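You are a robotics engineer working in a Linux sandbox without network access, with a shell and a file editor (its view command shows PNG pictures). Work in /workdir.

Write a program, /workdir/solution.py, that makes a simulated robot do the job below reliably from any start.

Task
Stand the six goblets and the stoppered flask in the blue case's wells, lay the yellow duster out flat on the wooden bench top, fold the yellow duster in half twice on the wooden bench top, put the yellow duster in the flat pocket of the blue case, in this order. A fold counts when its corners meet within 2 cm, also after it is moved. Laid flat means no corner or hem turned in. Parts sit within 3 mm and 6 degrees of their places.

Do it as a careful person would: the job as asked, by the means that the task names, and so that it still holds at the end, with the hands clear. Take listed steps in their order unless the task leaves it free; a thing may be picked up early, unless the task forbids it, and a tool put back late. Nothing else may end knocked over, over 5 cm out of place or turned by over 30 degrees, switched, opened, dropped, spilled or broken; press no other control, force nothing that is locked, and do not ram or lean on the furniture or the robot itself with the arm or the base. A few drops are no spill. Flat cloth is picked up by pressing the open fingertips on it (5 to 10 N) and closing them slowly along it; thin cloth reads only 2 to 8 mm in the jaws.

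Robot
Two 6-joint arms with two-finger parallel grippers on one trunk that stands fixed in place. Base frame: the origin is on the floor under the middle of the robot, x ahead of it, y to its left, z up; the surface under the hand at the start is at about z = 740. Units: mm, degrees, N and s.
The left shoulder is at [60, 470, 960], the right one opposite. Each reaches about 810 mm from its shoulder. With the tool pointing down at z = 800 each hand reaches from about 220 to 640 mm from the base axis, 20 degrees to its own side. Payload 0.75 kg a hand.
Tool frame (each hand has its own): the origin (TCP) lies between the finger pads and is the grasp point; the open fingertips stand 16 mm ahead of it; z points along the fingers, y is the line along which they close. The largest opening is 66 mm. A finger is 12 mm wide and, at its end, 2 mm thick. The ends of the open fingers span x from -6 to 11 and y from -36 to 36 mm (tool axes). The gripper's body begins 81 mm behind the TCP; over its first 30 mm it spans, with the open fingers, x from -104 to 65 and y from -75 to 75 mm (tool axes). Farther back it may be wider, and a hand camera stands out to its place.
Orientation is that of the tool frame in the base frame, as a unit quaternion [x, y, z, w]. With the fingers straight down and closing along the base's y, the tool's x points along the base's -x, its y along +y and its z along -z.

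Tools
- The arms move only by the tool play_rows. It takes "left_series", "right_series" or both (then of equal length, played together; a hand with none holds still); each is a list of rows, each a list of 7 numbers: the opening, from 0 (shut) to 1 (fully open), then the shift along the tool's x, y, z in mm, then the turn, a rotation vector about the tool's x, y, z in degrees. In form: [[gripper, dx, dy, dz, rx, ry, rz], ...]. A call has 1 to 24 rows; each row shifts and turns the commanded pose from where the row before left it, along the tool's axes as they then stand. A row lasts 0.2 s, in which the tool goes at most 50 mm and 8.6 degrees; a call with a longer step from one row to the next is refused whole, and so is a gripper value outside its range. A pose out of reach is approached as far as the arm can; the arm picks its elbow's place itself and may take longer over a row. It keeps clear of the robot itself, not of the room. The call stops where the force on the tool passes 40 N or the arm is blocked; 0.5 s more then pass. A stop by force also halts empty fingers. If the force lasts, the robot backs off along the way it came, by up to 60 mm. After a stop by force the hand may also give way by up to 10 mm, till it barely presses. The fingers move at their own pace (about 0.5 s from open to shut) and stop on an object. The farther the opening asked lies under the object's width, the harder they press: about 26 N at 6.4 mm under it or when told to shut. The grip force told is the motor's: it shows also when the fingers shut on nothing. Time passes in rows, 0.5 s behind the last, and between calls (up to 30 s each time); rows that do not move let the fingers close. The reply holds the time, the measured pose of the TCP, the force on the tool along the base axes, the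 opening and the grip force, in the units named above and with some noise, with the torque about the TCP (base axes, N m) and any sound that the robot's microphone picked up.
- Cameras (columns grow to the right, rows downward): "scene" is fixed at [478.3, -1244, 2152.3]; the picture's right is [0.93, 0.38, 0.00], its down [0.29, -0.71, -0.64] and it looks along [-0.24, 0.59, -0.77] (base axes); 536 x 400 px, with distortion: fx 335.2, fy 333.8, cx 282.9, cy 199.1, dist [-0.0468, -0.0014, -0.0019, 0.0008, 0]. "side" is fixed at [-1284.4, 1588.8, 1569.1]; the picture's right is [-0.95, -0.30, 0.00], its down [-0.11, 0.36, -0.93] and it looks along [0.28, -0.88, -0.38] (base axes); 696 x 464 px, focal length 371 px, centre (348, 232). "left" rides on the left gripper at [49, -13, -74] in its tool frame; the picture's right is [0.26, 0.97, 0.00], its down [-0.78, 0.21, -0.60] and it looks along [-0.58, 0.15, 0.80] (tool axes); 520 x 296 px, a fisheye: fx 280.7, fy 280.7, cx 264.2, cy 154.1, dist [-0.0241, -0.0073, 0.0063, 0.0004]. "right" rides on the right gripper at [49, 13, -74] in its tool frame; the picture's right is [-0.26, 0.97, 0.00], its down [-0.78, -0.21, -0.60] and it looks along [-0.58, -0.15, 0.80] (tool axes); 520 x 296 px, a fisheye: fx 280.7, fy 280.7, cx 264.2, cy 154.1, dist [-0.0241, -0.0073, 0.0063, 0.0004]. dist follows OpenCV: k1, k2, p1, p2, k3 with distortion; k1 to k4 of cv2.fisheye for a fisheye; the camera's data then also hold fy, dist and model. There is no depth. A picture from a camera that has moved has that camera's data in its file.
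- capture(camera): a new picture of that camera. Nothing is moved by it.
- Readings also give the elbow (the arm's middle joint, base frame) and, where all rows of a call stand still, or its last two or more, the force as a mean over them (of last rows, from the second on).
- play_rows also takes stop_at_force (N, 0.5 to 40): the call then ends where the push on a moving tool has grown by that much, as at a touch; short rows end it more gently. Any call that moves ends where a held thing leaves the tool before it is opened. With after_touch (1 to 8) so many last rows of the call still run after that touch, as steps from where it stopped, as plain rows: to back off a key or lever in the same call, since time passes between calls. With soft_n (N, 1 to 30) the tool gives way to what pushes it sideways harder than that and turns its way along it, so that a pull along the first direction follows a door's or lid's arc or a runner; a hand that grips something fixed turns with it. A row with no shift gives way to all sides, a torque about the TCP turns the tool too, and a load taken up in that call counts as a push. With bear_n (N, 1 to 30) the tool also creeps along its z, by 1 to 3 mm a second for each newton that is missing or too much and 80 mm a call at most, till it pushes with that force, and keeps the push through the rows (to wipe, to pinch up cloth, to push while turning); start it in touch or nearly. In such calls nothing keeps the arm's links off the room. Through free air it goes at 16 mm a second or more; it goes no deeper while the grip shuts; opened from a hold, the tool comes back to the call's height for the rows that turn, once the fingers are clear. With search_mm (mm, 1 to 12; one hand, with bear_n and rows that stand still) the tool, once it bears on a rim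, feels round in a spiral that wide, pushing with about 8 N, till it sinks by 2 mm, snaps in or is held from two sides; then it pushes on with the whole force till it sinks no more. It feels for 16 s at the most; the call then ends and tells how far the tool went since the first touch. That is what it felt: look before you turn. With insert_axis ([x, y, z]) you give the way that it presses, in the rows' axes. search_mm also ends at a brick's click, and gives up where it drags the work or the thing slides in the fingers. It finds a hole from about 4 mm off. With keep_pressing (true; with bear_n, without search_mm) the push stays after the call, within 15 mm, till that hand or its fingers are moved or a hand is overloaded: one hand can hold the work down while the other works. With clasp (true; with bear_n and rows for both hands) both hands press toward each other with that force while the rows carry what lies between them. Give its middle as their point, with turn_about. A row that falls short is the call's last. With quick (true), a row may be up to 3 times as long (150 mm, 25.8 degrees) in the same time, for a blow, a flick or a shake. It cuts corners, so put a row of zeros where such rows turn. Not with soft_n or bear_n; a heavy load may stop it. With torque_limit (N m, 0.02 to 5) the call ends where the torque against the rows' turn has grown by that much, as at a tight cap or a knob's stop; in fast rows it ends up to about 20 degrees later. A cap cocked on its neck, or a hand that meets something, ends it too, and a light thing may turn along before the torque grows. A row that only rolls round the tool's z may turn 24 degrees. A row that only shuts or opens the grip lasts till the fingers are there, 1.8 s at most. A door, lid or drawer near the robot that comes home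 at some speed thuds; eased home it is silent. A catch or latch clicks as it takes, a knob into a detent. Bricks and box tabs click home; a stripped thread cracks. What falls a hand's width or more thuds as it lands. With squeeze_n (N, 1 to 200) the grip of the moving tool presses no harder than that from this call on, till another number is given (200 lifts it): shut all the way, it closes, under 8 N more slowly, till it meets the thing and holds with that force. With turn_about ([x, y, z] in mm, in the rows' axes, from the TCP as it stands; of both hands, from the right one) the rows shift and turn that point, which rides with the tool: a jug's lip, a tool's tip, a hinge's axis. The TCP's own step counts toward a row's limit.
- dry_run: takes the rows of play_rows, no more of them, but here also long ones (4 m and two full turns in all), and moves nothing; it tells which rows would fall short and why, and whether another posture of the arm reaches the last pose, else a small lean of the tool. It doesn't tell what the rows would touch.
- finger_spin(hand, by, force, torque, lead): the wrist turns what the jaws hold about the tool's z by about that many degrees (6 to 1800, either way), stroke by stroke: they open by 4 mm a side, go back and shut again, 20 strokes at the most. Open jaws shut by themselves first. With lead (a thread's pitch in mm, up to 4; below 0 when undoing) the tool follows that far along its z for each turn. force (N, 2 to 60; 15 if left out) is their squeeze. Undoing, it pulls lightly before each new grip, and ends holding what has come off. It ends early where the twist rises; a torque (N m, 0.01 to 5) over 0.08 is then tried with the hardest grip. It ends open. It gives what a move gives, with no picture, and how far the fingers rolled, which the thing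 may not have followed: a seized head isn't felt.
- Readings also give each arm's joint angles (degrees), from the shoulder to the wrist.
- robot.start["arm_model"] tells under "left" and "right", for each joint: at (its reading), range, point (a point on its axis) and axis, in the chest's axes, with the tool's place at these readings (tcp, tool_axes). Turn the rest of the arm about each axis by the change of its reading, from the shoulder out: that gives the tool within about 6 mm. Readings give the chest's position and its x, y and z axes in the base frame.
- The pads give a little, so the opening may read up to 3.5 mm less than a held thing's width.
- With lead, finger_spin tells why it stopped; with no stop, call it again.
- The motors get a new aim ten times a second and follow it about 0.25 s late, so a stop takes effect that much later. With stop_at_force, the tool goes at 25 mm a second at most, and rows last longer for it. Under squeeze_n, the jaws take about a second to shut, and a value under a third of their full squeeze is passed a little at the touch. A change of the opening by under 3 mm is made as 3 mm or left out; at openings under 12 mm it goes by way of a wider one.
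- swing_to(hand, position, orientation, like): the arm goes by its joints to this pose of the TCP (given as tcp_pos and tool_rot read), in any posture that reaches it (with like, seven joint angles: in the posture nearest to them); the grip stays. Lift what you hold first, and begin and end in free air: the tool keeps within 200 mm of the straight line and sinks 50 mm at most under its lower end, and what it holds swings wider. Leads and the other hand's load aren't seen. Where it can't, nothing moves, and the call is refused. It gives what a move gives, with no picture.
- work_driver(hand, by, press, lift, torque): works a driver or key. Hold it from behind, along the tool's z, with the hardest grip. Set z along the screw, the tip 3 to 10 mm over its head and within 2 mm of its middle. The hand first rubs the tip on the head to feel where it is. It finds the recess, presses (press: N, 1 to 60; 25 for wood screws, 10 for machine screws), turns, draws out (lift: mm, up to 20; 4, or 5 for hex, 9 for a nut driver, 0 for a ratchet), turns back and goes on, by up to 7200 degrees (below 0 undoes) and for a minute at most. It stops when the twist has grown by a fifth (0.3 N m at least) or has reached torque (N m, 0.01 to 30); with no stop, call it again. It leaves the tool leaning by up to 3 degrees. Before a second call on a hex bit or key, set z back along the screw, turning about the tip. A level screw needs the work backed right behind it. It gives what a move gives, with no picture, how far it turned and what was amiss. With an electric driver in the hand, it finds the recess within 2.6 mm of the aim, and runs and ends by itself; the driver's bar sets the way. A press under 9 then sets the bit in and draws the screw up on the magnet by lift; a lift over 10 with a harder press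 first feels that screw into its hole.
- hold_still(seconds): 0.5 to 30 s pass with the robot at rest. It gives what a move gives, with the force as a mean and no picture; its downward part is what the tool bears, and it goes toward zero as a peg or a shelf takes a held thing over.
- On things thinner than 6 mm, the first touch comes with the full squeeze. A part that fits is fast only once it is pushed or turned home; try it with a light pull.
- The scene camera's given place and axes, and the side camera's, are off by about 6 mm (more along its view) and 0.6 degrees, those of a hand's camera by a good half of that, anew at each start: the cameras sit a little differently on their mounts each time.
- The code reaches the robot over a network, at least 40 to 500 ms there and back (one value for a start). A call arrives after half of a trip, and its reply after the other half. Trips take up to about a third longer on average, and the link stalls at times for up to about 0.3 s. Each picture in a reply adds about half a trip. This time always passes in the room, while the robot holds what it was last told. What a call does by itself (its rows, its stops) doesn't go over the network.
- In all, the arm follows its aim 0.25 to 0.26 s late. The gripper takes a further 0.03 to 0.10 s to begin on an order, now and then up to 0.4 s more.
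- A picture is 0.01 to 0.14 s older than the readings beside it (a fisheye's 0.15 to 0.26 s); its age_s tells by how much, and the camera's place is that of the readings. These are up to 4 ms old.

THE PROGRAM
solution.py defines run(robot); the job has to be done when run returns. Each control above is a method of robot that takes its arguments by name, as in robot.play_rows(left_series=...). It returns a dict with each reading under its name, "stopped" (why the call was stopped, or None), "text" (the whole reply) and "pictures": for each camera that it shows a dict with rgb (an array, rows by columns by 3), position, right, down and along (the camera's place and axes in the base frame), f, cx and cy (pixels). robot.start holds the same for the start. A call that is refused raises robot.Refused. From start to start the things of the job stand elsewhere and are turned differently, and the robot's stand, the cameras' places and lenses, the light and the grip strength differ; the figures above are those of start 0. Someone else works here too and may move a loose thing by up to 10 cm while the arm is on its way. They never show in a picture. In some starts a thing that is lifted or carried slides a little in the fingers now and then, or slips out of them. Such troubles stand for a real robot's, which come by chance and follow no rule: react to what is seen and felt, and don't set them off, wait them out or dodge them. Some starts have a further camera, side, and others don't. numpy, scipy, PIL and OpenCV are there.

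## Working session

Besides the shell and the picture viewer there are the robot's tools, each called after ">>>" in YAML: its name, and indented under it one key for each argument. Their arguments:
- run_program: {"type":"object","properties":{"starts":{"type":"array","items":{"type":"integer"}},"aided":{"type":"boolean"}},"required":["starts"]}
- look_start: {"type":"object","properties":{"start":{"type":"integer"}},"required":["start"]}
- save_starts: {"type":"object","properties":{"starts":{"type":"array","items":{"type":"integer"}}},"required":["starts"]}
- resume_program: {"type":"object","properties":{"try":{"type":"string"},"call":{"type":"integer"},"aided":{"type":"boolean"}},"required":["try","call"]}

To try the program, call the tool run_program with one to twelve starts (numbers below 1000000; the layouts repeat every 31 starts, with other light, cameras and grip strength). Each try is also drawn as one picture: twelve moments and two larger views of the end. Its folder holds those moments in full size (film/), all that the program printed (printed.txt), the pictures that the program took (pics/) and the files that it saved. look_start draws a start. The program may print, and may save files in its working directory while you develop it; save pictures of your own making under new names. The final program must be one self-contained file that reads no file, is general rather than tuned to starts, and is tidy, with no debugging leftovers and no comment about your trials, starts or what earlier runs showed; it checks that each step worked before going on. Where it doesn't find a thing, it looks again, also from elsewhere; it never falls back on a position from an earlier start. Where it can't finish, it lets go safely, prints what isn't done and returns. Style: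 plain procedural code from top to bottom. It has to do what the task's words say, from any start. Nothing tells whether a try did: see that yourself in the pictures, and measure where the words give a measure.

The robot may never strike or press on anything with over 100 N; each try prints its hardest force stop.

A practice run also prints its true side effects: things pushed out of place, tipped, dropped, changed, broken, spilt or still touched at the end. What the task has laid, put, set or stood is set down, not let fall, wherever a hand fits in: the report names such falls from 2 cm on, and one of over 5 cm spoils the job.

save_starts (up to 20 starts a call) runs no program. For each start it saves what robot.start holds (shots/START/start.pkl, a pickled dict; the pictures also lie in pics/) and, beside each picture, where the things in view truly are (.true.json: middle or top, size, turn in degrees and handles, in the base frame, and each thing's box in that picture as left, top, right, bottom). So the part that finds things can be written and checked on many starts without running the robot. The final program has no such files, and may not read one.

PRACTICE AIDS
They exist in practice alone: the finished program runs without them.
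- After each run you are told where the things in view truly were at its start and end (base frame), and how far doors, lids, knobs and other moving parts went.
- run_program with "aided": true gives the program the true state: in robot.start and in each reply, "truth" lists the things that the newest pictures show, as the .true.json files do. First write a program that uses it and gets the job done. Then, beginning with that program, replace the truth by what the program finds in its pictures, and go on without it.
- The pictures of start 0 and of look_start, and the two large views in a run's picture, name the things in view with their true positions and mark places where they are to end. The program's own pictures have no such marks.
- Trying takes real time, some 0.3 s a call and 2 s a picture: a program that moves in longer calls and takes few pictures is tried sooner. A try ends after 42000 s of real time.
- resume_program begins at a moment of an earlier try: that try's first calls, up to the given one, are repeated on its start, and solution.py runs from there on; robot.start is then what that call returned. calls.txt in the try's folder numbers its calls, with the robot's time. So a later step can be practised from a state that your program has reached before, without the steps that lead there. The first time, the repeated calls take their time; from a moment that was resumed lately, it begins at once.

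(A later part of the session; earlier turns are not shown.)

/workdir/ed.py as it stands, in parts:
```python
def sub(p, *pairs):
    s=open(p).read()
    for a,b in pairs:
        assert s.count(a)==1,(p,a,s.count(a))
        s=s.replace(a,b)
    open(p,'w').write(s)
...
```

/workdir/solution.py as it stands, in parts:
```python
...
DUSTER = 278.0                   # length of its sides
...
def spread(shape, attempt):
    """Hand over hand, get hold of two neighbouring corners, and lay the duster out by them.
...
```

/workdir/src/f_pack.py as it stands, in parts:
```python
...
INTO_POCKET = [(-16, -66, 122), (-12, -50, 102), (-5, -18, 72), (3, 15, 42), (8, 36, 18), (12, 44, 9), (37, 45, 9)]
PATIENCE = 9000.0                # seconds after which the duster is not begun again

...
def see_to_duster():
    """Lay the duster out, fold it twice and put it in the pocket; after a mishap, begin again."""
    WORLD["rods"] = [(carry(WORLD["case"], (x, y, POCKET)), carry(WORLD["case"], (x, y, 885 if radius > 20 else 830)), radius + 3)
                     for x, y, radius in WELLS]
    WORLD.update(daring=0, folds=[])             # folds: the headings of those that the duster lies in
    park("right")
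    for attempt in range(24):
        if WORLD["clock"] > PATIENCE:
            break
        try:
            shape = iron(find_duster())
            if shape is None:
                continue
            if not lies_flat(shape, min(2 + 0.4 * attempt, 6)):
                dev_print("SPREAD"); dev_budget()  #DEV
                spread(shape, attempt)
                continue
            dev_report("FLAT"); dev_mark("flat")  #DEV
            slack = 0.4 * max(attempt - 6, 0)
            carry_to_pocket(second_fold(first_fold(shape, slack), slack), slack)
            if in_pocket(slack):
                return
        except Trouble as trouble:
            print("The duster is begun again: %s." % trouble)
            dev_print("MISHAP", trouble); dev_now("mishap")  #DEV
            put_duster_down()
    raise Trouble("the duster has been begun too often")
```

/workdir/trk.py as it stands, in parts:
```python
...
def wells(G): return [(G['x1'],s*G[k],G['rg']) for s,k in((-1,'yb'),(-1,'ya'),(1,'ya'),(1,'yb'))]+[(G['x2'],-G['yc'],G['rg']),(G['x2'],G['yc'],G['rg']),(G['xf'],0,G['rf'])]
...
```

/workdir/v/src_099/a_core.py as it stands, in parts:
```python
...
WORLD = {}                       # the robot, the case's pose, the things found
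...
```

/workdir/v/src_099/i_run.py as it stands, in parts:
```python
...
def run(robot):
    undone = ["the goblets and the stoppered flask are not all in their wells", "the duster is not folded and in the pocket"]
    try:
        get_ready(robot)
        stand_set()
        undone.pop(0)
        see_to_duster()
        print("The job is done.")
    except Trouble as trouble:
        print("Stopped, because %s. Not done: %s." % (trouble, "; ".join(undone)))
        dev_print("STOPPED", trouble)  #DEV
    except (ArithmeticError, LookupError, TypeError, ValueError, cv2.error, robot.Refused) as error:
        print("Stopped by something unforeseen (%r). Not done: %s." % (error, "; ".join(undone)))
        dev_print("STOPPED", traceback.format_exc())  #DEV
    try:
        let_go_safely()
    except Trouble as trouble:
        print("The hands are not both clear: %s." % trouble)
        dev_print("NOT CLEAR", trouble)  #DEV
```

```bash
cd /workdir && cat src/f_flat.py
```

```text
# ---------------------------------------------------------------- laying the duster out

# Where the hanging duster's lowest corner is to be for each hand to reach it from below.
CORNER_PLACE = {"left": np.array([380.0, -15.0, 1095.0]), "right": np.array([380.0, 80.0, 1110.0])}
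FULL_DROP = 275.0                # of the lowest corner under the hand, at least, when that holds the opposite one
INSET = np.array([64.0, 32.0])   # of a pinch along and from a hem: nearer to the corner, its crease would curl that

# How far the hands are ahead of the lower hem, and how high, while hanging cloth comes to lie on the bench.
LAYING = np.array([(0, 258), (37, 226), (86, 188), (158, 122), (218, 58), (242, 30), (290, 22)])


def take_heap(shape, attempt):
    """Pinch the cloth well inside the place that stands out farthest; after a miss, nearer to its middle."""
    for count in range(4):
        way = shape["outline"][np.argmax(np.linalg.norm(shape["outline"] - shape["middle"], axis=1))] - shape["middle"]
        best = shape["middle"] + max(length(way) - 80 - 20 * count, 0) * unit(way)
        spots = map_points(np.argwhere(shape["patch"])[::53])
        spots = spots[np.argsort([length(spot - best) + 4 * max(26 - depth_in(shape, spot), 0) for spot in spots])]
        poses = (pinch_pose("left", spot, nearest_yaw("left", spot, heading(way) + twist + 45 * attempt + 70 * count))
                 for spot, twist in product(spots[spots[:, 0] > BENCH_EDGE + 22], (0, 45, 90)))
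        T = next((T for T in poses if T is not None), None)
        if T is None:
            raise Trouble("the duster lies out of reach")
        if pinch("left", T):
            return
        let_go(["left"])
        shape = find_duster()
    raise Trouble("the pinches missed")


def open_square(shape, crease):
    """Undo the second fold, which runs along `crease`: lift the upper half, and draw the strip out on the bench."""
    for _ in range(3):
        yaw = nearest_yaw("left", free_middle(), crease)
        T = pinch_pose("left", shape["middle"], yaw)
        if T is None or shape["area"] > 0.31 * DUSTER ** 2 or sides_of(frame_of(shape)).max() > 0.7 * DUSTER:
            break
        if pinch("left", T):
            lead({"left": [raised("left", T, 250)]})
            lead({"left": [leaning("left", free_middle() + (ahead - 130) * toward(crease + 90)[:2], height, yaw)
                           for ahead, height in [(0, 270), *(0.85 * LAYING)]]})
        let_go(["left"])
        shape = find_duster()
        dev_folded("opened", shape)  #DEV
    return shape


def take_upper_layer(strip):
    """Pinch the once folded duster on its middle line, where the lower layer lies flat and so stays behind."""
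    frame = frame_of(strip)
    along = unit(max(frame[1] - frame[0], frame[2] - frame[1], key=length))
    spots = [strip["middle"] + side * off * along for off in (70, 50, 30, 0) for side in (1, -1)]
    poses = (pinch_pose("left", spot, nearest_yaw("left", spot, heading(along) + 90)) for spot in spots if depth_in(strip, spot) > 55)
    T = next((T for T in poses if T is not None), None)
    return T is not None and pinch("left", T)


def take_duster(shape, attempt):
    """Get the duster to hang open from the left hand, undoing the folds that it has been given."""
    folds, WORLD["folds"] = WORLD["folds"], []
    if len(folds) > 1:
        shape = open_square(shape, folds[1])
    if not (folds and take_upper_layer(shape)):
        take_heap(shape, attempt)


def swing_paths(hand, T, q):
    """Paths that bring this hand from T, under the other one, to its side with the cloth between them; or None."""
    other, apart = OTHER[hand], tip_of(OTHER[hand]) - carry(T, FINGERTIP)
    span, y = length(apart) - 20, board_side() + 30
    lower = wheel(T, held_at(hand, (320, y) if hand == "right" else (350, y + span), 400, -90 * SIDE[hand]))
    yaws = (-50, np.interp(span, (200, 300), (0, -90))) if other == "left" else (60, 90)
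    roll, upper = stance(tool(other))[5] if other == "right" else 0, []
    for P, k in zip(lower, np.linspace(0, 1, len(lower) + 1)[1:]):
        tip = carry(P, FINGERTIP) + span * unit((1 - k) * unit(apart) + k * SIDE[other] * np.array([0.1, 1, 0]))
        held = held_at(other, tip[:2], min(tip[2], tip_of(other)[2]) - BENCH, np.interp(k, (0, 1), yaws))
        upper.append(rolled(held, (1 - k) * roll))
    paths = {hand: joint_path(hand, lower, q), other: None if any(P is None for P in upper) else joint_path(other, upper)}
    return None if None in paths.values() else paths


def facing(hand, hold, normal, asides, tilts):
    """Poses that come at a place of hanging cloth from below with a finger on each face, and how awkward each is."""
    for aside, tilt in product(asides, tilts):
        yaw = bearing(hand, hold) - SIDE[hand] * aside
        x, y, z = aimed(yaw, tilt).T @ normal
        for roll in {wrapped(2 * heading((y, -x))) / 2 + flip for flip in (0, 180, -180)}:
            if abs(roll) < 125:
                yield 40 * abs(z) - tilt / 2 + abs(roll) / 4 + abs(aside - 50) / 5, tool_at(hold, yaw, tilt, roll)


def corner_grips(hand, tip, hems):
    hold = tip + 28 * unit(unit(hems[0] + hems[1]) + 0.7 * UP)
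    return [(cost, T, FULL) for cost, T in facing(hand, hold, unit(np.cross(*hems)), (40, 50, 60), range(150, 99, -10))]


def leeway(T, opening, sheet):
    """By how much fingers that come to T miss the cloth, with the part at their tips between them and the rest outside."""
    x, y, z = np.moveaxis(carry(inverse(T), sheet.reshape(-1, 3)).reshape(sheet.shape) - FINGERTIP, -1, 0)
    own = np.abs(HEM - HEM[(x * x + y * y / 4 + z * z).min(0).argmin()]) < 45
    beside = np.maximum(np.maximum(0.44 * z - 6 - x, x - 6 + 0.25 * z), z)
    room = np.where(own, opening / 2 - np.abs(y), np.abs(y) - opening / 2 - np.clip(2 - 0.38 * z, 2, 27))
    return min(np.maximum(room, beside).min(), 18 - np.hypot(x, z + 10)[:, own].min(), 14)


def hem_grips(hand, tip, outlines, top):
    """Grips on one hem of the hanging duster, a hand's width from its lowest corner."""
    fits, grips = fit_cone(outlines, tip, top), []
    sheets = fits[:, None] + np.arange(0, 61, 12)[:, None, None] * unit(top - fits)[:, None]
    for k in np.flatnonzero((np.abs(HEM) > 65) & (np.abs(HEM) < 115)):
        hem, up = fits[0], unit(top - fits[0, k])
        normal, seen = unit(np.cross(hem[k + 1] - hem[k - 1], up)), min(backing(hem[k], outlines, tip), 3)
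        for aside in (-6, 0, 6) if seen > 1 else ():
            poses = facing(hand, hem[k] + 27 * up + aside * normal, normal, (25, 40, 55, 70), range(160, 109, -10))
            for (cost, T), opening in product(poses, (36, 52)):
                room = np.mean([leeway(T, opening, sheet) for sheet in sheets])
                if room > 2:
                    grips.append((cost / 8 - room - 3 * seen + abs(abs(HEM[k]) - 95) / 8, T, opening))
    return grips


def clamp_plan(hand, grips):
    """For the best of these grips that the arm can make: its opening, the way there, and the swing after it."""
    for _, T, opening in sorted(grips, key=lambda grip: grip[0]):
        before = shifted(T, -100 * T[:3, 2])
        path = joint_path(hand, wheel(tool(hand), before) + line(before, T, 14))
        if path and min(q[4] for q in path) > 15 and clearance(hand, before, FULL) > 20:
            swing = swing_paths(hand, T, path[-1])
            if swing:
                dev_print("clamp", hand, stance(T).round(), "cost", round(_, 1), "of", round(min(g[0] for g in grips), 1), "opening", opening); DEV["grip"] = T, opening  #DEV
                return opening, path, swing
    return None


def take_lowest(hand, by_corner, by_hem=False):
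    """With the duster hanging from the other hand, clamp its lowest corner or a hem beside it, and bring the hands level.

    Tells whether the clamp is on a hem."""
    other, place = OTHER[hand], CORNER_PLACE[hand]
    top = place + (325 if by_corner else 260) * UP
    lead({other: [raised(other, tool(other), max(BENCH + 380 - tip_of(other)[2], 0))]}, speed=28)
    for attempt in range(5):
        top[2], twist = min(top[2], 1440), (0, 30, -30)[attempt % 3]
        poses = (held_at(other, top[:2], top[2] - BENCH - lower, -50 * SIDE[other] + twist) for lower in range(0, 120, 15))
        T = next((T for T in poses if T is not None), None)
        lead({other: [rolled(T, 2 * twist if other == "right" else 0)]}, speed=25, rest=8)
        corner = lowest_corner(hand, tip_of(other), place[2], FULL_DROP if by_corner and attempt < 3 else 60)
        if not corner:
            top[2] += 40 * (-1) ** attempt
            continue
        tip, hems, outlines = corner
        by_hem = by_hem and attempt < 3
        plan = clamp_plan(hand, hem_grips(hand, tip, outlines, tip_of(other)) if by_hem else corner_grips(hand, tip, hems))
        if not plan:
            top += np.clip(place - tip, -60, 60)
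            continue
        opening, way, swing = plan
        set_grip(hand, opening)
        if not follow({hand: way}, rest=2) and clamp(hand):
            dev_print("clamped", ARM[hand]["width"], "span", round(length(tip_of(other) - tip_of(hand))), "corners in tool", sorted(carry(inverse(tool(hand)), dev_now()).round().tolist(), key=length)[:2])  #DEV
            if follow(swing) or not all(map(holds_cloth, ARM)):
                raise Trouble("the hands could not be brought level")
            return by_hem
        set_grip(hand, opening)
        follow({hand: way[::-1]})
    raise Trouble("the hanging duster's lowest corner was missed")


def trailing_corner(shape):
    """The right angle that fits the draped duster's near end: misfit, heading of its hem toward the right hand, and tip."""
    points = shape["outline"][~shape["doubtful"] & (shape["outline"][:, 0] > BENCH_EDGE + 6)]
    points, fits = points[np.linalg.norm(points - points[np.argmin(points @ toward(-15)[:2])], axis=1) < 110], []
    for angle in range(-93, -20, 3):
        local = points @ turn(2, angle)[:2, :2]
        fits.append(((local - local.min(0)).min(1).mean(), angle, turn(2, angle)[:2, :2] @ local.min(0)))
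    return min(fits, key=lambda fit: fit[0])


def take_third_corner(span):
    """The duster hangs doubled between opposite corners: draw it onto the bench over the near edge, and move the left
    hand to the upper of the two corners that trail. Tells whether it holds there."""
    y = board_side() + 45
    stations = [(200, 300, 225, 300), (200, 150, 225, 150), (300, 135, 330, 125), (400, 60, 490, 45)]
    lead({"right": [held_at("right", (x, y), height, 85) for x, height, _, _ in stations],
          "left": [held_at("left", (far, y + np.sqrt((span - 12) ** 2 - (far - x) ** 2)), height, -90) for x, _, far, height in stations]}, speed=22)
    dev_now("draped")  #DEV
    let_go(["left"], rise=110)
    lead({"right": [held_at("right", (428, y - 30), 70, 85, 48)]})     # this takes up the hem's slack and makes room
    for inset in (INSET, INSET + 14):
        shape = shape_from(glance(box_round((BENCH_EDGE + 95, y + 165), 210), twist=45))
        dev_shape(shape, None, "glance")  #DEV
        if shape is None or shape["doubtful"].mean() > 0.9:
            return False
        misfit, angle, tip = trailing_corner(shape)
        dev_print("apex", tip.round(), angle, "slack", round(misfit, 1)); dev_report("")  #DEV
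        spot = tip + turn(2, angle)[:2, :2] @ inset
        poses = (pinch_pose("left", spot, angle + off, tilt) for off, tilt in product((0, -7, 7, 14), (0, 8, 14, 20)))
        T = next((T for T in poses if T is not None and min(hands_apart("left", raised("left", T, up)) for up in range(0, 180, 34)) > 18), None)
        dev_print("third", spot.round(), T is not None and stance(T).round(), round(depth_in(shape, spot)))  #DEV
        if misfit > 5 or T is None or depth_in(shape, spot) < 22 or spot[0] < BENCH_EDGE + 25:
            return False
        if pinch("left", T):
            return True
        let_go(["left"], rise=110)
    return False


def held_line(span, x, height, aside=0.0):
    """The poses of both hands `span` apart; the nearer they are, the more the right one leans out of the way."""
    y = board_side() + np.interp(x, (300, 550), (55, 42)) + aside
    return {"right": held_at("right", (x, y), height, 88, np.interp(span, (125, 165), (58, 34)) if span < 225 else 10),
            "left": held_at("left", (x, y + span), height, -90)}


def sweep(stations, span, speed=20.0):
    """Lead the held hem through stations (x, height, and perhaps a shift to the left) in one smooth move."""
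    lines = [held_line(span, *station) for station in stations]
    lead({hand: [poses[hand] for poses in lines] for hand in ARM}, speed)


def hang():
    """Lift the duster clear of the bench with both hands and draw it taut; returns the span."""
    span = max(length(tip_of("left") - tip_of("right")) - 15, 135)
    sweep([(340, 200), (340, 330)], span)
    return stretch()


def lay_flat():
    """Hang the duster by the two held corners and draw it down flat toward the robot."""
    span = length(tip_of("left") - tip_of("right"))
    start = next((x for x in range(540, 400, -4) if all(held_line(span, x, h)["right"] is not None for h in (300, 258))), 400)
    sweep([(start, 300)], span)
    play({hand: still_rows(hand, 4) for hand in ARM})
    sweep([(max(start - ahead, 225), height) for ahead, height in LAYING], span)
    let_go(list(ARM))


def spread(shape, attempt):
    """Hand over hand, get hold of two neighbouring corners, and lay the duster out by them.

    Held by a corner and by a hem beside the opposite one, it hangs doubled with a third corner standing out alone."""
    take_duster(shape, attempt)
    take_lowest("right", False)
    by_hem, spans = True, []
    for _ in range(7):
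        let_go(["left"], rise=40)
        park("left")
        dev_mark("corner")  #DEV
        if take_lowest("left", True, by_hem):
            if take_third_corner(stretch()) and 0.58 * DUSTER < hang() < 0.9 * DUSTER:
                dev_now("hung")  #DEV
                lay_flat()
                return park("right")
            by_hem = False       # from this hold it would hang the same way again
        else:
            spans.append(length(tip_of("left") - tip_of("right")))
            if len(spans) > 1 and max(spans[-2:]) < 0.81 * DUSTER:
                raise Trouble("it keeps hanging doubled")
            let_go(["right"], rise=40)
            park("right")
            take_lowest("right", True)
            by_hem = True
    raise Trouble("no two neighbouring corners were found")


def sides_of(frame):
    return np.linalg.norm(np.roll(frame, -1, 0) - frame, axis=1)


def dents_of(shape, frame):
    """How far the outline stays short of each corner of its frame."""
    return np.array([np.linalg.norm(shape["outline"] - corner, axis=1).min() for corner in frame])


def lies_flat(shape, slack=0.0):
    """Whether the outline is a full square, with no corner or hem missing."""
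    frame = frame_of(shape)
    hollow = max(cv2.pointPolygonTest(frame.astype(np.float32), tuple(point), True) for point in shape["outline"][::4])
    dev_print("flat?", round(shape["area"]), "sides", sides_of(frame).round(), "dents", dents_of(shape, frame).round(1), "hollow", round(hollow, 1), "doubt", shape["doubtful"].sum())  #DEV
    return (shape["area"] > 0.955 * DUSTER ** 2 - 150 * slack and sides_of(frame).min() > DUSTER - 11 - slack / 2
            and max(dents_of(shape, frame).max(), hollow) < 7.5 + slack)


def full_square(shape):
    """The square of the duster's size that holds its outline and touches most of it: its middle and its axes."""
    points, fits = shape["outline"][::3], []
    for angle in range(90):
        axes = turn(2, angle)[:2, :2]
        local = points @ axes
        for middle in product(*zip(local.min(0) + DUSTER / 2, local.max(0) - DUSTER / 2)):
            inside = DUSTER / 2 - np.abs(local - middle).max(1)
            fits.append((np.exp(-(inside / 3) ** 2).sum() - np.sum(inside < -8), axes @ middle, axes))
    return max(fits, key=lambda fit: fit[0])[1:]


def tuck_of(shape, count):
    """The middle of the duster's full square, the way from there to the largest part that is tucked under, its depth,
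    and how far from the middle it ends."""
    middle, axes = full_square(shape)
    rim = box_round((0, 0), DUSTER) @ axes.T
    lack = np.array([max(-depth_in(shape, middle + point), 0) for point in rim])
    if lack.max() < 7:
        return middle, axes @ toward(90 * count + 45)[:2], 0, 0.68 * DUSTER
    part = (np.linalg.norm(rim - rim[lack.argmax()], axis=1) < 190) & (lack > 0.3 * lack.max())
    folds = shape["outline"][cdist(middle + rim[part], shape["outline"]).argmin(1)] - middle
    way = unit(lack[part] @ (rim[part] - folds))
    dev_print("lack", round(lack.max()), "at", rim[lack.argmax()].round(), "way", round(heading(way)), "ends", round(np.min((2 * folds - rim[part]) @ way)))  #DEV
    return middle, way, lack.max(), np.min((2 * folds - rim[part]) @ way)


def scrape(shape, way, end):
    """Let what is turned in hang over the bench's near edge, and draw it back so that the edge unfolds it."""
    middle, axes = full_square(shape)
    home = np.array([BENCH_EDGE + 12 + np.max((shape["outline"] - middle) @ way), board_side() + 250])
    for _ in range(4):
        swivel = np.clip(wrapped(180 - heading(way)), -60, 60)
        if abs(swivel) < 20 and middle[0] < home[0] + 45:
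            break
        slide(shape, home + (abs(swivel) > 59) * np.array([60, 0]) - middle, swivel)
        shape = survey(box_round(home, 340))
        if shape is None:
            return
        before, (middle, axes) = heading(axes[:, 0]), full_square(shape)
        way = turn(2, swivel + wrapped(4 * (heading(axes[:, 0]) - before - swivel)) / 4)[:2, :2] @ way
    reach, held = DUSTER / 2 * np.abs(way @ axes).sum(), max(end - 82, -100)
    out = reach - held - 28
    back = max(out - np.interp(reach, (0.55 * DUSTER, 0.7 * DUSTER), (30, 100)), 30)     # what then hangs cannot pull the rest down
    spot, edge = middle + held * way, np.array([BENCH_EDGE + 28, np.clip(middle[1], home[1] - 40, home[1] + 120)])
    dev_print("scrape out", round(out), "back", round(back), "held", round(held))  #DEV
    if drag(spot, edge - spot, wrapped(180 - heading(way)), opening=44, back=back):
        dev_now("over the edge")  #DEV
        drag(edge + (back + held + reach / 2, 0), np.array([out - back + 30, 0]))


def iron(shape):
    """Draw the duster along the bench, away from whatever is tucked under, till it lies flat or gets no better."""
    areas, pulls = [], []
    while shape is not None and shape["area"] > 0.62 * DUSTER ** 2 and not lies_flat(shape, min(0.4 * len(areas), 2)):
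        areas.append(shape["area"])
        if len(areas) > 14 or len(areas) > 7 and max(areas[-7:]) < max(areas[:-7]) + 400:
            break
        middle, way, depth, end = tuck_of(shape, len(areas))
        if end > -35 and sum(way @ pulled > 0.75 and areas[-1] < area + 1000 for pulled, area in pulls) > 1:
            scrape(shape, way, end)
            pulls, middle = [], free_middle()
        else:
            stroke = -np.clip(2.2 * depth + 25, 70, 165) * way
            low = (BENCH_EDGE - 10, board_side() + 15) - shape["outline"].min(0)
            high = (680, board_side() + 570) - shape["outline"].max(0)
            shift = np.clip(stroke, low, high)
            if shift @ unit(stroke) < min(0.7 * length(stroke), 70):       # too near the bench's edge or the board
                shift = np.clip(-1.2 * stroke, low, high)
            pulls.append((way, areas[-1]))
            slide(shape, shift, 0)
            middle = middle + shift
        shape = survey(box_round(middle, 340))
        dev_report("ironed")  #DEV
    return shape


def find_duster():
    """Map the duster wherever it lies on the bench."""
    for offset in ((30, 0), (220, 50), (30, 250), (30, -280)):
        shape = survey(box_round(free_middle() + offset, 380))
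        if shape is not None:
            return shape
    raise Trouble("the duster was not found on the bench")
```

```bash
cd /workdir && sed -n 1,140p src/a_core.py && sed -n 490,580p src/h_set.py
```

```text
from itertools import combinations, product

import cv2
import numpy as np
from scipy.ndimage import gaussian_filter1d, maximum_filter1d
from scipy.spatial.distance import cdist
from scipy.spatial.transform import Rotation

# Lengths are in mm and angles in degrees. Heights count from the bench top = BENCH.
BENCH, BOARD, POCKET, INSERT, RIM = 740.0, 752.0, 756.0, 778.5, 782.0
BENCH_EDGE = 232.0               # x of the bench's near edge
SIDE = {"left": 1, "right": -1}
OTHER = {"left": "right", "right": "left"}
FULL = 66.0                      # largest opening
TIP = 16.0                       # fingertips ahead of the TCP
UP = np.array([0.0, 0.0, 1.0])

ARM = {"left": {}, "right": {}}  # what is known of each arm
WORLD = {}                       # the robot, the case's pose, the things found


class Trouble(Exception):
    """A step has not worked."""


# ---------------------------------------------------------------- poses

def turn(axis, angle):
    """Rotation about the x (0), y (1) or z (2) axis."""
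    c, s = np.cos(np.radians(angle)), np.sin(np.radians(angle))
    i, j = (axis + 1) % 3, (axis + 2) % 3
    R = np.eye(3)
    R[i, i], R[j, j], R[i, j], R[j, i] = c, c, -s, s
    return R


def spin(vector):
    return cv2.Rodrigues(np.radians(np.asarray(vector, float)))[0]


def spin_of(R):
    return Rotation.from_matrix(R).as_rotvec(degrees=True)


def pose(position, R=None):
    T = np.eye(4)
    T[:3, 3] = position
    if R is not None:
        T[:3, :3] = R
    return T


def inverse(T):
    return pose(-T[:3, :3].T @ T[:3, 3], T[:3, :3].T)


def carry(T, points):
    return np.asarray(points, float) @ T[:3, :3].T + T[:3, 3]


def shifted(T, shift):
    return pose(T[:3, 3] + shift, T[:3, :3])


def nudged(T, x):
    """T shifted by x[:3] and turned about its own origin by x[3:], in world axes."""
    return pose(T[:3, 3] + x[:3], spin(x[3:6]) @ T[:3, :3])


def gap(A, B):
    """The nudge that takes B to A."""
    return np.r_[A[:3, 3] - B[:3, 3], spin_of(A[:3, :3] @ B[:3, :3].T)]


def unit(v):
    v = np.asarray(v, float)
    return v / (np.linalg.norm(v, axis=-1, keepdims=True) + 1e-12)


def length(v):
    return float(np.linalg.norm(v))


def heading(v):
    return float(np.degrees(np.arctan2(v[1], v[0])))


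def toward(angle):
    return turn(2, angle)[:, 0]


def wrapped(angle):
    return (angle + 180.0) % 360.0 - 180.0


def aimed(yaw, tilt=0.0):
    """Fingers down, tilted forward by tilt; the camera looks toward yaw."""
    return turn(2, yaw) @ turn(1, 180.0 - tilt)


# ---------------------------------------------------------------- arm model

LINKS = np.array([[0, 0, 0], [60, 0, 299.85], [0, 0, 300], [0, 0, 0], [0, 0, 0], [0, 0, 199.8]])
JOINT_AXES = (2, 1, 1, 2, 1, 2)
JOINT_LOW = np.array([-170, -95, 32, -165, -98, -168])
JOINT_HIGH = np.array([170, 68, 172, 165, 121, 168])
USUAL = np.array([0, 0, 0, 0, 90, 0])                # a wrist that points the fingers down
STIFFNESS = np.array([50, 270, 250, 80, 45, 12])     # of the joints, N m per radian
# Unknown errors of an arm: base (6), joint zeros (6), sag (4), camera mount (6), and their spread.
ERROR_SPREAD = np.array([7, 7, 4, .5, .5, .5, 1.2, 1, 1, 2.5, 2.5, 2.5, .06, .15, .5, .5,
                         2, 2, 2, .35, .35, .35])


def shoulder(hand):
    return np.array([60.0, 470.0 * SIDE[hand], 960.0])


def bearing(hand, point):
    return heading(np.asarray(point)[:2] - shoulder(hand)[:2])


def chain(hand, q):
    """Tool pose, joint places and joint axes at joint angles q."""
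    p, R, places, axes = shoulder(hand), np.eye(3), [], []
    for k, link, angle in zip(JOINT_AXES, LINKS, q):
        sign = -SIDE[hand] if k == 2 else 1
        places.append(p)
        axes.append(sign * R[:, k])
        R = R @ turn(k, sign * angle)
        p = p + R @ link
    return pose(p, R), np.array(places), np.array(axes)


def joints_for(hand, T, near):
    """Joint angles for pose T, elbow up and nearest to `near`; None beyond the arm's length."""
    s = -SIDE[hand]
    w = T[:3, 3] - LINKS[5, 2] * T[:3, 2] - shoulder(hand)
    upper, fore, d = length(LINKS[1]), LINKS[2, 2], length(w)
    if not 60 < d < upper + fore:
        return None

def transfer(thing, planned, at, goal, place, others):
    """Take a thing and put it down at its goal. Returns the things anew if it lay otherwise than planned."""
    kind, load = thing["kind"], {}
    if not (on_end(thing["T"]) or thing.get("examined")) and (kind != "goblet" or lies_in_case(thing)):
        return others + examine(kind, thing["T"], others)
    WORLD["in vain"].append(at)
    T = look_closely(thing, planned, at, others)
    if T is None:
        WORLD["misses"].append(middle_of(kind, thing["T"]))
        return None
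    if T[:3, 2] @ thing["T"][:3, 2] < 0.97:
        return others + [dict(thing, T=T, share=1.0)]
    grip = take(kind, T, shifted(at, T[:3, 3] - thing["T"][:3, 3]) if on_end(T) else T @ planned, planned)
    if grip is not None and thing.get("place") == "mouth":
        press_home(T, goal)
    elif grip is not None:
        WORLD["seated"] = [filled for filled in WORLD["seated"] if filled not in (place, thing.get("place"))]
        load.update(kind=kind, grip=grip)
        try:
            put_down(load, goal, place, others)
        except Trouble as trouble:
            dev_print("trouble", trouble)  #DEV
            print("The %s did not go into its place: %s." % (kind, trouble))
        if load and holding():
            WORLD["in vain"].append(goal @ planned)
            set_aside(load, others)
        if load and holding():
            raise Trouble("the %s in the right hand cannot be put down" % kind)
    if grip is None or load:
        set_grip("right", opening_for(thing, planned))
    back_off()
    return None


def roll_free(thing, others):
    """Roll a fallen goblet that no grip suits away from what it lies against, with the shut fingertips at its stem."""
    T, rods, ways = tidied(thing["T"]), rods_about(others), []
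    for side, yaw, tilt in product((1, -1), (0, 180), (-10, 0, 10)):
        R = aimed(heading(T[:3, 2]) + yaw, tilt)
        first, last = (pose(carry(T, [-2, side * y, 17]) - R @ FINGERTIP, R) for y in (-8, 20))
        bowl = carry(T, [[0, side * y, height] for y in (28, 45) for height in (0, 60)])
        room = min(min(clearance("right", P, 0, rods) for P in (first, last)), 4)
        ways.append((ease(first) + ease(last) + room + min(case_distance(bowl).min(), room_for(bowl, rods)), room, first, last))
    merit, room, first, last = max(ways, key=lambda way: way[0])
    dev_print("roll free", T[:3, 3].round(), round(merit, 1), round(room, 1), (last - first)[:3, 3].round())  #DEV
    if merit > -5 and room > -2:
        set_grip("right", 0)
        travel(shifted(first, 40 * UP), rods_about(others + [thing]))
        for P in (first, last, shifted(last, 50 * UP)):
            move("right", P, speed=6, rest=1)


def free_fallen(things):
    """Roll free a fallen goblet, if there is one."""
    for thing in things:
        others = [other for other in things if other is not thing]
        if thing["kind"] == "goblet" and not on_end(thing["T"]):
            for found in [thing] if thing.get("examined") else examine("goblet", thing["T"], others):
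                return roll_free(found, others)


def stand_set():
    """Stand the goblets and the flask in their wells and the stopper in the flask."""
    things, searches = survey_set(), 0
    for _ in range(40):
        dev_mark("set%d" % _)  #DEV
        if sum(bool(thing.get("home")) for thing in things) == len(PLACES) + 1:
            dev_print("SET DONE")  #DEV
            return
        if WORLD["seated"].count("mouth") > 4 or any(thing.get("place") == "mouth" and thing["T"][2, 2] < 0 for thing in things):
            raise Trouble("the stopper is jammed in the flask")
        job = next_job(things)
        if job and not searches and job[0]["kind"] != "goblet" and "goblet" in missing_from(things):
            job = None           # the missing goblet might lie in the way
        searches += job is None
        WORLD["daring"] = min(2 * searches, 6)       # so much less room is then asked for round a fallen thing
        if searches > 6:
            break
        try:
            if job is None:
                free_fallen(things)
                things = survey_set(SET_VIEWS + MORE_VIEWS[::(-1) ** searches], tuple(SHAPES))
            else:
                things = transfer(*job) or survey_set()
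        except Trouble as trouble:
            dev_print("trouble", trouble)  #DEV
            if ARM["right"]["grip"] == 0 and holding():
                raise
            things = survey_set()
    raise Trouble("not all of the goblets, the flask and its stopper could be found and reached")
```

```bash
cd /workdir && cat src/f_fold.py
```

```text
# ---------------------------------------------------------------- folding

# As LAYING, for cloth that hangs doubled.
HALF_LAYING = np.array([(0, 138), (24, 114), (60, 86), (104, 48), (130, 18), (144, 8)])
GAIN = 5.0                       # the half that comes to lie on top reaches so much farther there
CREEP = {"left": 0.0, "right": 1.5}      # of the fingertips, forward, as they press


def resurvey(points, share):
    """Map the duster again; it has to cover about this share of its full size."""
    shape = survey(points)
    if shape is None or not 0.86 * share < shape["area"] / DUSTER ** 2 < 1.17 * share:
        raise Trouble("the duster does not lie as it should")
    return shape


def lengthwise(frame):
    """The heading of the frame's near and far sides."""
    return heading(frame[3] + frame[2] - frame[0] - frame[1])


def middle_pinch(hand, spot, inward):
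    """A pinch just inside a side hem, with its pleat across that hem; None if out of reach."""
    poses = (pinch_pose(hand, spot + inset * inward, heading(inward) + off)
             for off, inset in product((0, -5, 5, -10, 10), (16 - 2 * SIDE[hand], 22, 30, 12)))
    return next((T for T in poses if T is not None), None)


def hems_beside(hand, inward):
    """How far the near and the far hem lie from a hand's fingertips, by its own camera; nan where it cannot tell."""
    view, reaches = snap(hand), []
    view["tag"] = "hems"; view["dots"] = []  #DEV
    score, (r, g, _) = yellowness_on_bench(view), np.moveaxis(cv2.blur(view["image"], (3, 3)), -1, 0)
    score[(r < 85) | (score < 1) & (r < 1.1 * g)] = np.nan       # neither cloth nor wood
    ahead, aside = np.meshgrid(np.arange(-6, 150, 3.0), np.arange(50, 190.0), indexing="ij")
    for side in (-1, 1):
        outward = toward(heading(inward) + 90 * side * SIDE[hand])
        grid = np.r_[tip_of(hand)[:2], BENCH + 1] + ahead[..., None] * np.r_[inward, 0] + aside[..., None] * outward
        seen = sample(score, project(view, grid), np.nan)
        edge = (seen[:, :-6] > 1) & (seen[:, 3:-3] < 1) & (seen[:, 6:] < 1) & (grid[:, :-6, 0] > BENCH_EDGE + 7)
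        along, off = ahead[edge.any(1), 0], (aside[:, :-6] * edge).max(1)[edge.any(1)] + 0.5
        view["dots"] += list(np.r_[tip_of(hand)[:2], BENCH + 1] + along[:, None] * np.r_[inward, 0] + off[:, None] * outward)  #DEV
        near = np.abs(off - np.percentile((aside * (seen > 1)).max(1), 90)) < 12
        if np.sum(near) < 8:
            reaches.append(np.nan)
            continue
        slope = np.polyfit(along[near], off[near], 1)[0] * min(np.ptp(along[near]) / 120, 1) ** 2
        reaches.append(np.median((off - slope * along)[near]))
        dev_print("  hem", side, np.sum(near), "from", along[near].min(), "to", along[near].max(), "slope", round(np.degrees(slope), 1), "at", round(reaches[-1], 1))  #DEV
    dev_hems(hand, inward, reaches)  #DEV
    return np.array(reaches)


def aim_at_middle(hand, T, inward, size):
    """Look from just above the pinch T, and shift it till the cloth reaches equally far on both its sides."""
    go(hand, raised(hand, T, 150), grip=FULL)
    go(hand, raised(hand, T, 85), rest=2)
    near, far = hems_beside(hand, inward)
    forward, tip = toward(heading(inward) + 90 * SIDE[hand])[:2], carry(T, FINGERTIP)[:2]
    halves = [half for half in (far - size / 2, size / 2 - near) if not np.isnan(half)]
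    shift = np.mean(halves) + (tip_of(hand)[:2] - tip) @ forward - CREEP[hand] if halves else 0.0
    shift += ARM[hand].get("aim beyond", 0)
    dev_print("aim", hand, "shift", round(shift, 1), "extra", 2 * CREEP[hand], "size", round(size), round(near + far, 1))  #DEV
    poses = (pinch_pose(hand, tip + np.clip(shift, -16, 16) * forward + deeper * inward, stance(T)[3] + off)
             for off, deeper in product((0, -5, 5, -10), (0, 4, -4, 8)))
    return next((P for P in poses if P is not None), None)


def folding_place(yaw):
    """Where the flat duster's middle is to lie for the right hand to reach the middle of its right hem."""
    for daring, (aside, margin), x in product(range(WORLD["daring"], 7, 2), ((56, 25), (46, 15)), range(395, 305, -5)):
        WORLD["daring"] = daring
        if pinch_pose("right", (x + margin, board_side() + aside), yaw) is not None:
            return np.array([x, board_side() + aside]) + 122 * toward(yaw)[:2]
    raise Trouble("the right hand cannot reach the bench beside the case")


def take_middles(shape):
    """Slide the flat duster to where both hands reach it, and pinch the middles of its side hems.

    Returns how far its far hem lies to the left of its near one."""
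    yaw = 86
    goal = folding_place(yaw)
    for count in range(8):
        WORLD["daring"] = min(WORLD["daring"] + 2 * (count > 2), 6)
        frame = frame_of(shape)
        frame = np.roll(frame, -int(np.argmin([abs(wrapped(heading(frame[k - 1] - frame[k]) - yaw)) for k in range(4)])), 0)
        whole = frame[[0, 3], 0].min() > BENCH_EDGE - 5
        size, ahead = sides_of(frame)[[0, 2]].mean() if whole else DUSTER - 3, unit(frame[1] + frame[2] - frame[0] - frame[3])
        leftward = unit(frame[2] - frame[1] + whole * (frame[3] - frame[0]))
        skew, poses = 0.6 * DUSTER * ahead @ leftward, {}
        for hand, corner in (("right", frame[1]), ("left", frame[2])):
            poses[hand] = middle_pinch(hand, corner - size / 2 * ahead, -SIDE[hand] * leftward)
        dev_print("frame", frame.round().tolist(), "goal", goal.round(), "skew", round(skew, 1)); dev_report("")  #DEV
        for hand in ("right", "left"):
            if all(T is not None for T in poses.values()):
                poses[hand] = aim_at_middle(hand, poses[hand], -SIDE[hand] * leftward, size)
        if all(T is not None for T in poses.values()):
            press_on("right", poses["right"])        # so that the other pinch does not shift the cloth under it
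            if not (pinch("left", poses["left"]) and gather("right", poses["right"])):
                raise Trouble("a pinch missed")
            dev_now("pinched")  #DEV
            return skew
        park("right")
        slide(shape, goal - frame.mean(0), yaw - lengthwise(frame))
        shape = resurvey(box_round(goal, 330), 0.95)
    raise Trouble("the flat duster could not be slid within both hands' reach")


def check_halves(skew, slack):
    """Lift the pinched duster like a tent and see whether its corners would meet; if not, set it down again.

    Returns how far to the left the upper half would come to lie."""
    start = {hand: tool(hand) for hand in ARM}
    forward = np.array([max(335 - min(tip_of(hand)[0] for hand in ARM), 0), 0, 0])
    lead({hand: [raised(hand, shifted(T, forward), height) for height in (20, 40)] for hand, T in start.items()}, speed=12, rest=3)
    dev_now("tent")  #DEV
    leftward = unit((tip_of("left") - tip_of("right"))[:2])
    excess = {hand: np.diff(hems_beside(hand, -SIDE[hand] * leftward))[0] + GAIN for hand in ARM}
    skew += 0.55 * np.nan_to_num(excess["right"] - excess["left"])
    dev_print("TENT excess", {h: round(e, 1) for h, e in excess.items()}, "along", round(skew, 1))  #DEV
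    if any(np.hypot((more - 3) / 9.5, (skew - 1.5) / 11) > 1 + slack / 10 for more in excess.values()):
        for hand, more in excess.items():
            ARM[hand]["aim beyond"] = np.clip(ARM[hand].get("aim beyond", 0) + np.clip(np.nan_to_num(more - 3) / 4, -3, 3), -6, 6)
        ahead = np.array([leftward[1], -leftward[0], 0])
        lead({hand: [shifted(T, forward + 4 * UP - 38 * ahead)] for hand, T in start.items()}, speed=12)
        middle = (tip_of("left") + tip_of("right"))[:2] / 2
        let_go(list(ARM))
        park("right")
        drag(middle + 85 * ahead[:2], 130 * ahead[:2], across=True)
        raise Trouble("its halves came out unequal")
    return skew


def first_fold(shape, slack):
    """Lift the duster by its middle line till both halves hang together, and lay them down."""
    skew = check_halves(take_middles(shape), slack)
    WORLD["folds"] = [90]
    lead({hand: [raised(hand, tool(hand), 110)] for hand in ARM}, speed=14)
    span, drift = length(tip_of("left") - tip_of("right")), np.clip(4 * skew, 0, 32)
    sweep([(436, 170, drift)], span - 5)
    span = stretch() - 10
    dev_print("skew", round(skew, 1), "drift", round(drift)); dev_now("hanging"); dev_mark("fold1up")  #DEV
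    # Drawn down a little sideways, the upper half comes to lie that way on the lower one.
    sweep([(436 - ahead, height, drift * (1 - ahead / HALF_LAYING[-1, 0])) for ahead, height in HALF_LAYING], span, speed=14)
    let_go(list(ARM))
    park("right")
    strip = resurvey(box_round((360, board_side() + 180), 300), 0.5)
    dev_folded("FOLD1", strip); dev_mark("fold1")  #DEV
    frame = frame_of(strip)
    if max(*(sides_of(frame) - np.tile([DUSTER / 2 + 6, DUSTER + 11.5], 2)), *(dents_of(strip, frame)[1:3] - 13)) > slack:
        raise Trouble("the corners do not meet after the first fold")
    return strip


def bench_end():
    """How far to the left the bench reaches: there the colour of its wood ends."""
    for y in (520, 620, 420) if "bench end" not in WORLD else ():
        go("left", overhead(box_round((420, y), 300), 90), grip=FULL, rest=2)
        view = snap("left")
        r, _, b = np.moveaxis(view["image"] + 8, -1, 0)
        warmth = np.where(ARM["left"]["fingers"] | grown(yellowness(view) > 0.6, 3), np.nan, np.log(r / b))
        warmth = sample(warmth.astype(np.float32), project(view, level_grid(280, 520, y - 150, y + 250, BENCH, 1.0)), np.nan)
        steps = np.ma.masked_invalid(cv2.blur(warmth[:, :-8] - warmth[:, 8:], (5, 1)))
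        step = np.where(steps.count(0) > 60, np.ma.median(steps, 0).filled(0), 0)
        dev_print("bench end", y - 146 + step.argmax(), step.max(), view["T"][:3, 3].round(), "board says", carry(WORLD["board"], [-45, 727, 0])[1])  #DEV
        if step.max() > 0.1 and steps.count(0)[max(step.argmax() - 6, 0):step.argmax() + 7].min() > 60:
            WORLD["bench end"] = y - 146.0 + step.argmax()
            break
    if "bench end" not in WORLD:
        raise Trouble("the bench's left end was not found")
    return WORLD["bench end"]


def sloping(spot, height, lean, yaw=0.0):
    """The left hand's pose with its fingers leaning to the left (or right) and closing in that plane."""
    R = turn(2, yaw) @ turn(0, lean) @ aimed(0)
    return pose(np.array([spot[0], spot[1], BENCH + height]) - R @ FINGERTIP, R)


def from_outside(spot, height, yaw=0.0):
    """The left hand's pose for reaching in over the bench's end, as level as the arm can hold it."""
    poses = [sloping(spot, height, -lean, yaw) for lean in range(56, 30, -4)]
    return next((T for T in poses if reachable("left", shifted(T, (0, 45, 0)))), poses[-1])


def felt_end():
    """Where the left fingertips meet the bench's end; the camera may see it some millimetres off."""
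    if "felt end" not in WORLD:
        T = from_outside((390, bench_end() + 16), -14)
        go("left", shifted(T, (0, 20, 90)), grip=0)
        move("left", T, speed=20)
        play({"left": still_rows("left", 14)}, bear_n=2, insert_axis=(-T[1, :3]).tolist())
        WORLD["felt end"] = np.clip(tip_of("left")[1] - 1, bench_end() - 12, bench_end() + 12)
        dev_print("felt", tip_of("left").round(1), "seen", bench_end(), ARM["left"]["force"])  #DEV
        trace("left", line(tool("left"), T) + line(T, shifted(T, (0, 20, 90))))
    return WORLD["felt end"]


def slide_to_end(shape, share, size, overhang):
    """Draw the folded duster, `size` long, along the bench till its left side sticks out over the bench's end."""
    for count in range(9):
        frame = frame_of(shape)
        along = toward(lengthwise(frame))[:2]
        if frame[:, 1].max() > bench_end():      # what droops looks shorter than it is
            frame[2:] += (size - (frame[2:].mean(0) - frame[:2].mean(0)) @ along) * along
        end = frame[2:].mean(0)
        shift, swivel = np.array([np.clip(end[0], 345, 395), bench_end() + overhang]) - end, 90 - lengthwise(frame)
        dev_print("to end", shift.round(), round(swivel), "size", round(size))  #DEV
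        if max(abs(shift[1]), abs(swivel)) < max(5, 3.5 + 0.7 * count) and abs(shift[0]) < 15:
            return frame
        if shift[1] > 150:
            shift = shift * min(1, 170 / length(shift), (shift[1] - 40) / shift[1])
        arm = -58 * along if shift[1] > 0 else -(size - 40) * along
        lost = np.array([0, -4 * (-12 < shift[1] < -4)])        # of a short stroke back, in the joints' friction
        drag(end + arm, shift + lost + turn(2, swivel)[:2, :2] @ arm - arm, swivel, across=True)
        shape = resurvey(frame + shift, share)
    raise Trouble("the folded duster could not be slid to the bench's end")


def clamp_end(shape, share, inset):
    """Slide the folded duster to the bench's end, and clamp what sticks out `inset` from its far corner.

    The lower finger comes up under the cloth, which may droop, and stays there while the jaws shut."""
    size = min(sides_of(frame_of(shape))[[1, 3]].mean(), DUSTER if share > 0.3 else DUSTER / 2 + 8)
    end = felt_end()
    for overhang in (23, 18, 27, 21) if share > 0.3 else (28, 23, 26, 21):
        frame = slide_to_end(shape, share, size, overhang)
        dev_folded("at end", shape, frame); WORLD["frame"] = frame; dev_mark("atend%d" % round(1 / share))  #DEV
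        outward = np.r_[unit(frame[2] - frame[1]), 0]
        yaw = heading(outward) - 90
        spot = frame[2] + inset * unit(frame[3] - frame[2])
        T = from_outside(spot + (end + 2 - spot[1]) * outward[:2], 1, yaw)
        widths, upper = np.linspace(FULL, 0, 8), T[:3, 1] * np.sign(T[2, 1])
        closing = [shifted(T, width / 2 * upper) for width in widths]
        low = shifted(closing[0], 1.5 * outward + (12 - FULL * upper[2]) * UP)
        before = shifted(low, 55 * outward + 12 * UP)
        go("left", shifted(before, 110 * UP), grip=FULL)
        trace("left", line(tool("left"), before) + line(before, low, 14) + line(low, closing[0], 12), rest=1)
        trace("left", closing, grips=widths, rest=3)
        dev_print("clamp tip", tip_of("left").round(1), ARM["left"]["width"], ARM["left"]["force"], stance(T).round()); dev_now("clamped")  #DEV
        if holds_cloth("left") and ARM["left"]["width"] < 2.5 + 1.4 / share:       # thicker cloth is bunched
            return frame, stance(T)[4]
        unclamp()
        drag(frame[:2].mean(0) + 40 * outward[:2], -60 * outward[:2], across=True)
        shape = resurvey(frame - 60 * outward[:2], share)
    raise Trouble("the clamp at the bench's end missed")


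def unclamp():
    set_grip("left", 16)
    T = tool("left")
    trace("left", line(T, shifted(T, -45 * T[:3, 2]), 9))
    lead({"left": [raised("left", tool("left"), 60)]})


def checked_square(square, slack):
    """Layers that do not lie on one another make a side of the twice folded duster too long or short, or notch a corner."""
    frame = frame_of(square)
    if max(*np.abs(sides_of(frame) - DUSTER / 2), *dents_of(square, frame)) > 10 + slack:
        raise Trouble("the corners do not meet after the second fold")
    return square


def second_fold(strip, slack):
    """Clamp one end of the strip and carry it over to the other end, corners onto corners."""
    frame, lean = clamp_end(strip, 0.5, 52)
    way, tip = unit(frame[1] + 3.5 * unit(frame[0] - frame[1]) - frame[2]), tip_of("left")[:2]
    beyond = 23.2 + 0.3 * (tip - frame[2]) @ way        # the drooping end is seen less surely than its usual length is known
    yaw, reach = heading(way) + 90, ((frame[1] - tip) @ way - beyond) / 2 - (felt_end() - bench_end())
    lead({"left": [sloping(tip + reach * (1 - np.cos(a)) * way, 4 + 4 * a / np.pi + 0.88 * reach * np.sin(a) ** 1.4,
                           (50 + lean) * a / np.pi - lean, yaw) for a in np.linspace(0, np.pi, 29)[1:]]}, speed=30, rest=1)
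    unclamp()
    WORLD["folds"] = [90, 0]
    square = resurvey(box_round(frame.mean(0) + 70 * way, 190), 0.25)
    dev_folded("FOLD2", square); dev_mark("fold2")  #DEV
    return checked_square(square, slack)
```

```bash
cd /workdir && grep -n "690" src/g_set_see.py src/h_set.py; cp -r src v/src_100 2>/dev/null; python3 - <<'E'
from ed import sub
sub('src/a_core.py', ('''    """A step has not worked."""

''','''    """A step has not worked."""


def tell(news):
    print("%5.0f s: %s" % (WORLD.get("clock", 0), news))

'''))
sub('src/f_pack.py', ('PATIENCE = 9000.0 ','PATIENCE = 3300.0 '),
 ('print("The duster is begun again: %s." % trouble)','tell("The duster is begun again: %s." % trouble)'),
 ('''                spread(shape, attempt)
''','''                tell("The duster covers %.0f %% of its size and is taken up." % (100 * shape["area"] / DUSTER ** 2))
                spread(shape, attempt)
'''),
 ('''            slack = 0.4 * max(attempt - 6, 0)
''','''            tell("The duster lies flat.")
            slack = 0.4 * max(attempt - 6, 0)
'''))
sub('src/h_set.py', ('            print("The %s did not go','            tell("The %s did not go'))
sub('src/i_run.py', ('        print("The job is done.")','        tell("The job is done.")'),
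 ('        print("Stopped, because','        tell("Stopped, because'),('        print("Stopped by','        tell("Stopped by'),('        print("The hands are','        tell("The hands are'),
 ('''        undone.pop(0)
''','''        undone.pop(0)
        tell("The goblets and the stoppered flask stand in their wells.")
'''))
E
python3 final.py; awk 'length > 140 {print FILENAME": "FNR": "length}' solution.py
```

```text
src/g_set_see.py:299:    radius, shown, near, far = (24, pewter, 255, 690) if kind == "flask" else (10, brassiness, 235, 900)
unused: ['gripper_body']
twice: set()
  3068  20562 150163 solution.py
4
solution.py: 1365: 143
solution.py: 1552: 149
solution.py: 1562: 144
solution.py: 2034: 145
```

```bash
cd /workdir && for n in 1365 1552 1562 2034; do sed -n "${n}p" solution.py; done; sed -n 290,330p src/g_set_see.py
```

```text
        stations = ((360, 250, 360), (420, 240, 200), (520, 220, 40)) if holder == "left" else ((290, 100, 360), (320, 90, 180), (370, 60, 50))
          "left": [held_at("left", (far, y + np.sqrt((span - 12) ** 2 - (far - x) ** 2)), height, -90) for x, _, far, height in stations]}, speed=22)
        T = next((T for T in poses if T is not None and min(hands_apart("left", raised("left", T, up)) for up in range(0, 180, 34)) > 18), None)
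    lead({"left": [sloping(tip - (0, back), height, lean) for back, height, lean in ((10, 60, -30), (50, 150, -20), (110, 210, -20))]}, speed=14)
        T = shifted(T, (support(middle_of(kind, T)) - support(spot)) * UP)
        T, share = fit_thing(views, kind, T, UPRIGHT if T[2, 2] > 0.9 else LOOSE)
        best = max(best, (T, (share + score) / 2), key=lambda fit: fit[1])
    if best[0] is not None: dev_print("  resting", kind, spot.round(), middle_of(kind, best[0]).round(1), best[0][:3, 2].round(2).tolist(), round(best[1], 2))  #DEV
    return best


def stray_spots(views, kind):
    """Where a thing's metal shows at any height at which it may lie after a fall, the likeliest first."""
    radius, shown, near, far = (24, pewter, 255, 690) if kind == "flask" else (10, brassiness, 235, 900)
    found, spots = [entry for level in range(742, 791, 12) for entry in patches_on(views, level + radius, radius, shown)], []
    for _, spot in sorted(found, key=lambda entry: -entry[0]):
        if near < spot[0] < far and -4 < spot[2] - support(spot) < 45 and all(length((spot - other)[:2]) > 30 for other in spots):
            spots.append(spot)
    return spots


def gap_under(kind, T):
    """How far a thing at T is above what lies under it, where a well may be."""
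    return min(point[2] - min(supports(point)) + 7 * (support(point) == INSERT) for point in carry(T, skin(kind))[::2])


def fit_stray(views, kind, spot):
    """The pose of a thing that rests in any way about a spot; with how well it suits the pictures."""
    shifts, fits = np.array(list(product(range(-9, 10, 3), repeat=3))), [(None, 0.0)]
    poses = [pose(spot, turn(2, yaw) @ turn(1, tilt)) @ pose(-SEEN_AT[kind] * UP)
             for yaw, tilt in [(0, 0), (0, 180), *product(range(0, 360, 15), (55, 72, 90, 112))]]
    for _, T in best_matches(views, kind, poses, shifts, 10):
        T, share = fit_thing(views, kind, T, (5, 5, 5, 8, 8, 10))
        if -5 < gap_under(kind, T) < 17:
            score = np.mean([match_thing([view], kind, T, shifts / 6)[0] for view in views])
            fits.append((shifted(T, max(-gap_under(kind, T), 0) * UP), (share + score) / 2))
    T, merit = max(fits, key=lambda fit: fit[1])
    dev_print("  stray", kind, spot.round(), T is not None and (middle_of(kind, T).round(), round(np.degrees(np.arccos(T[2, 2]))), round(heading(T[:3, 2]))), round(merit, 2))  #DEV
    return T, merit


def in_vain(kind, T):
    """How often a close look has found nothing where this thing is thought to be."""
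    return sum(length(middle_of(kind, T) - miss) < 15 for miss in WORLD["misses"])
```

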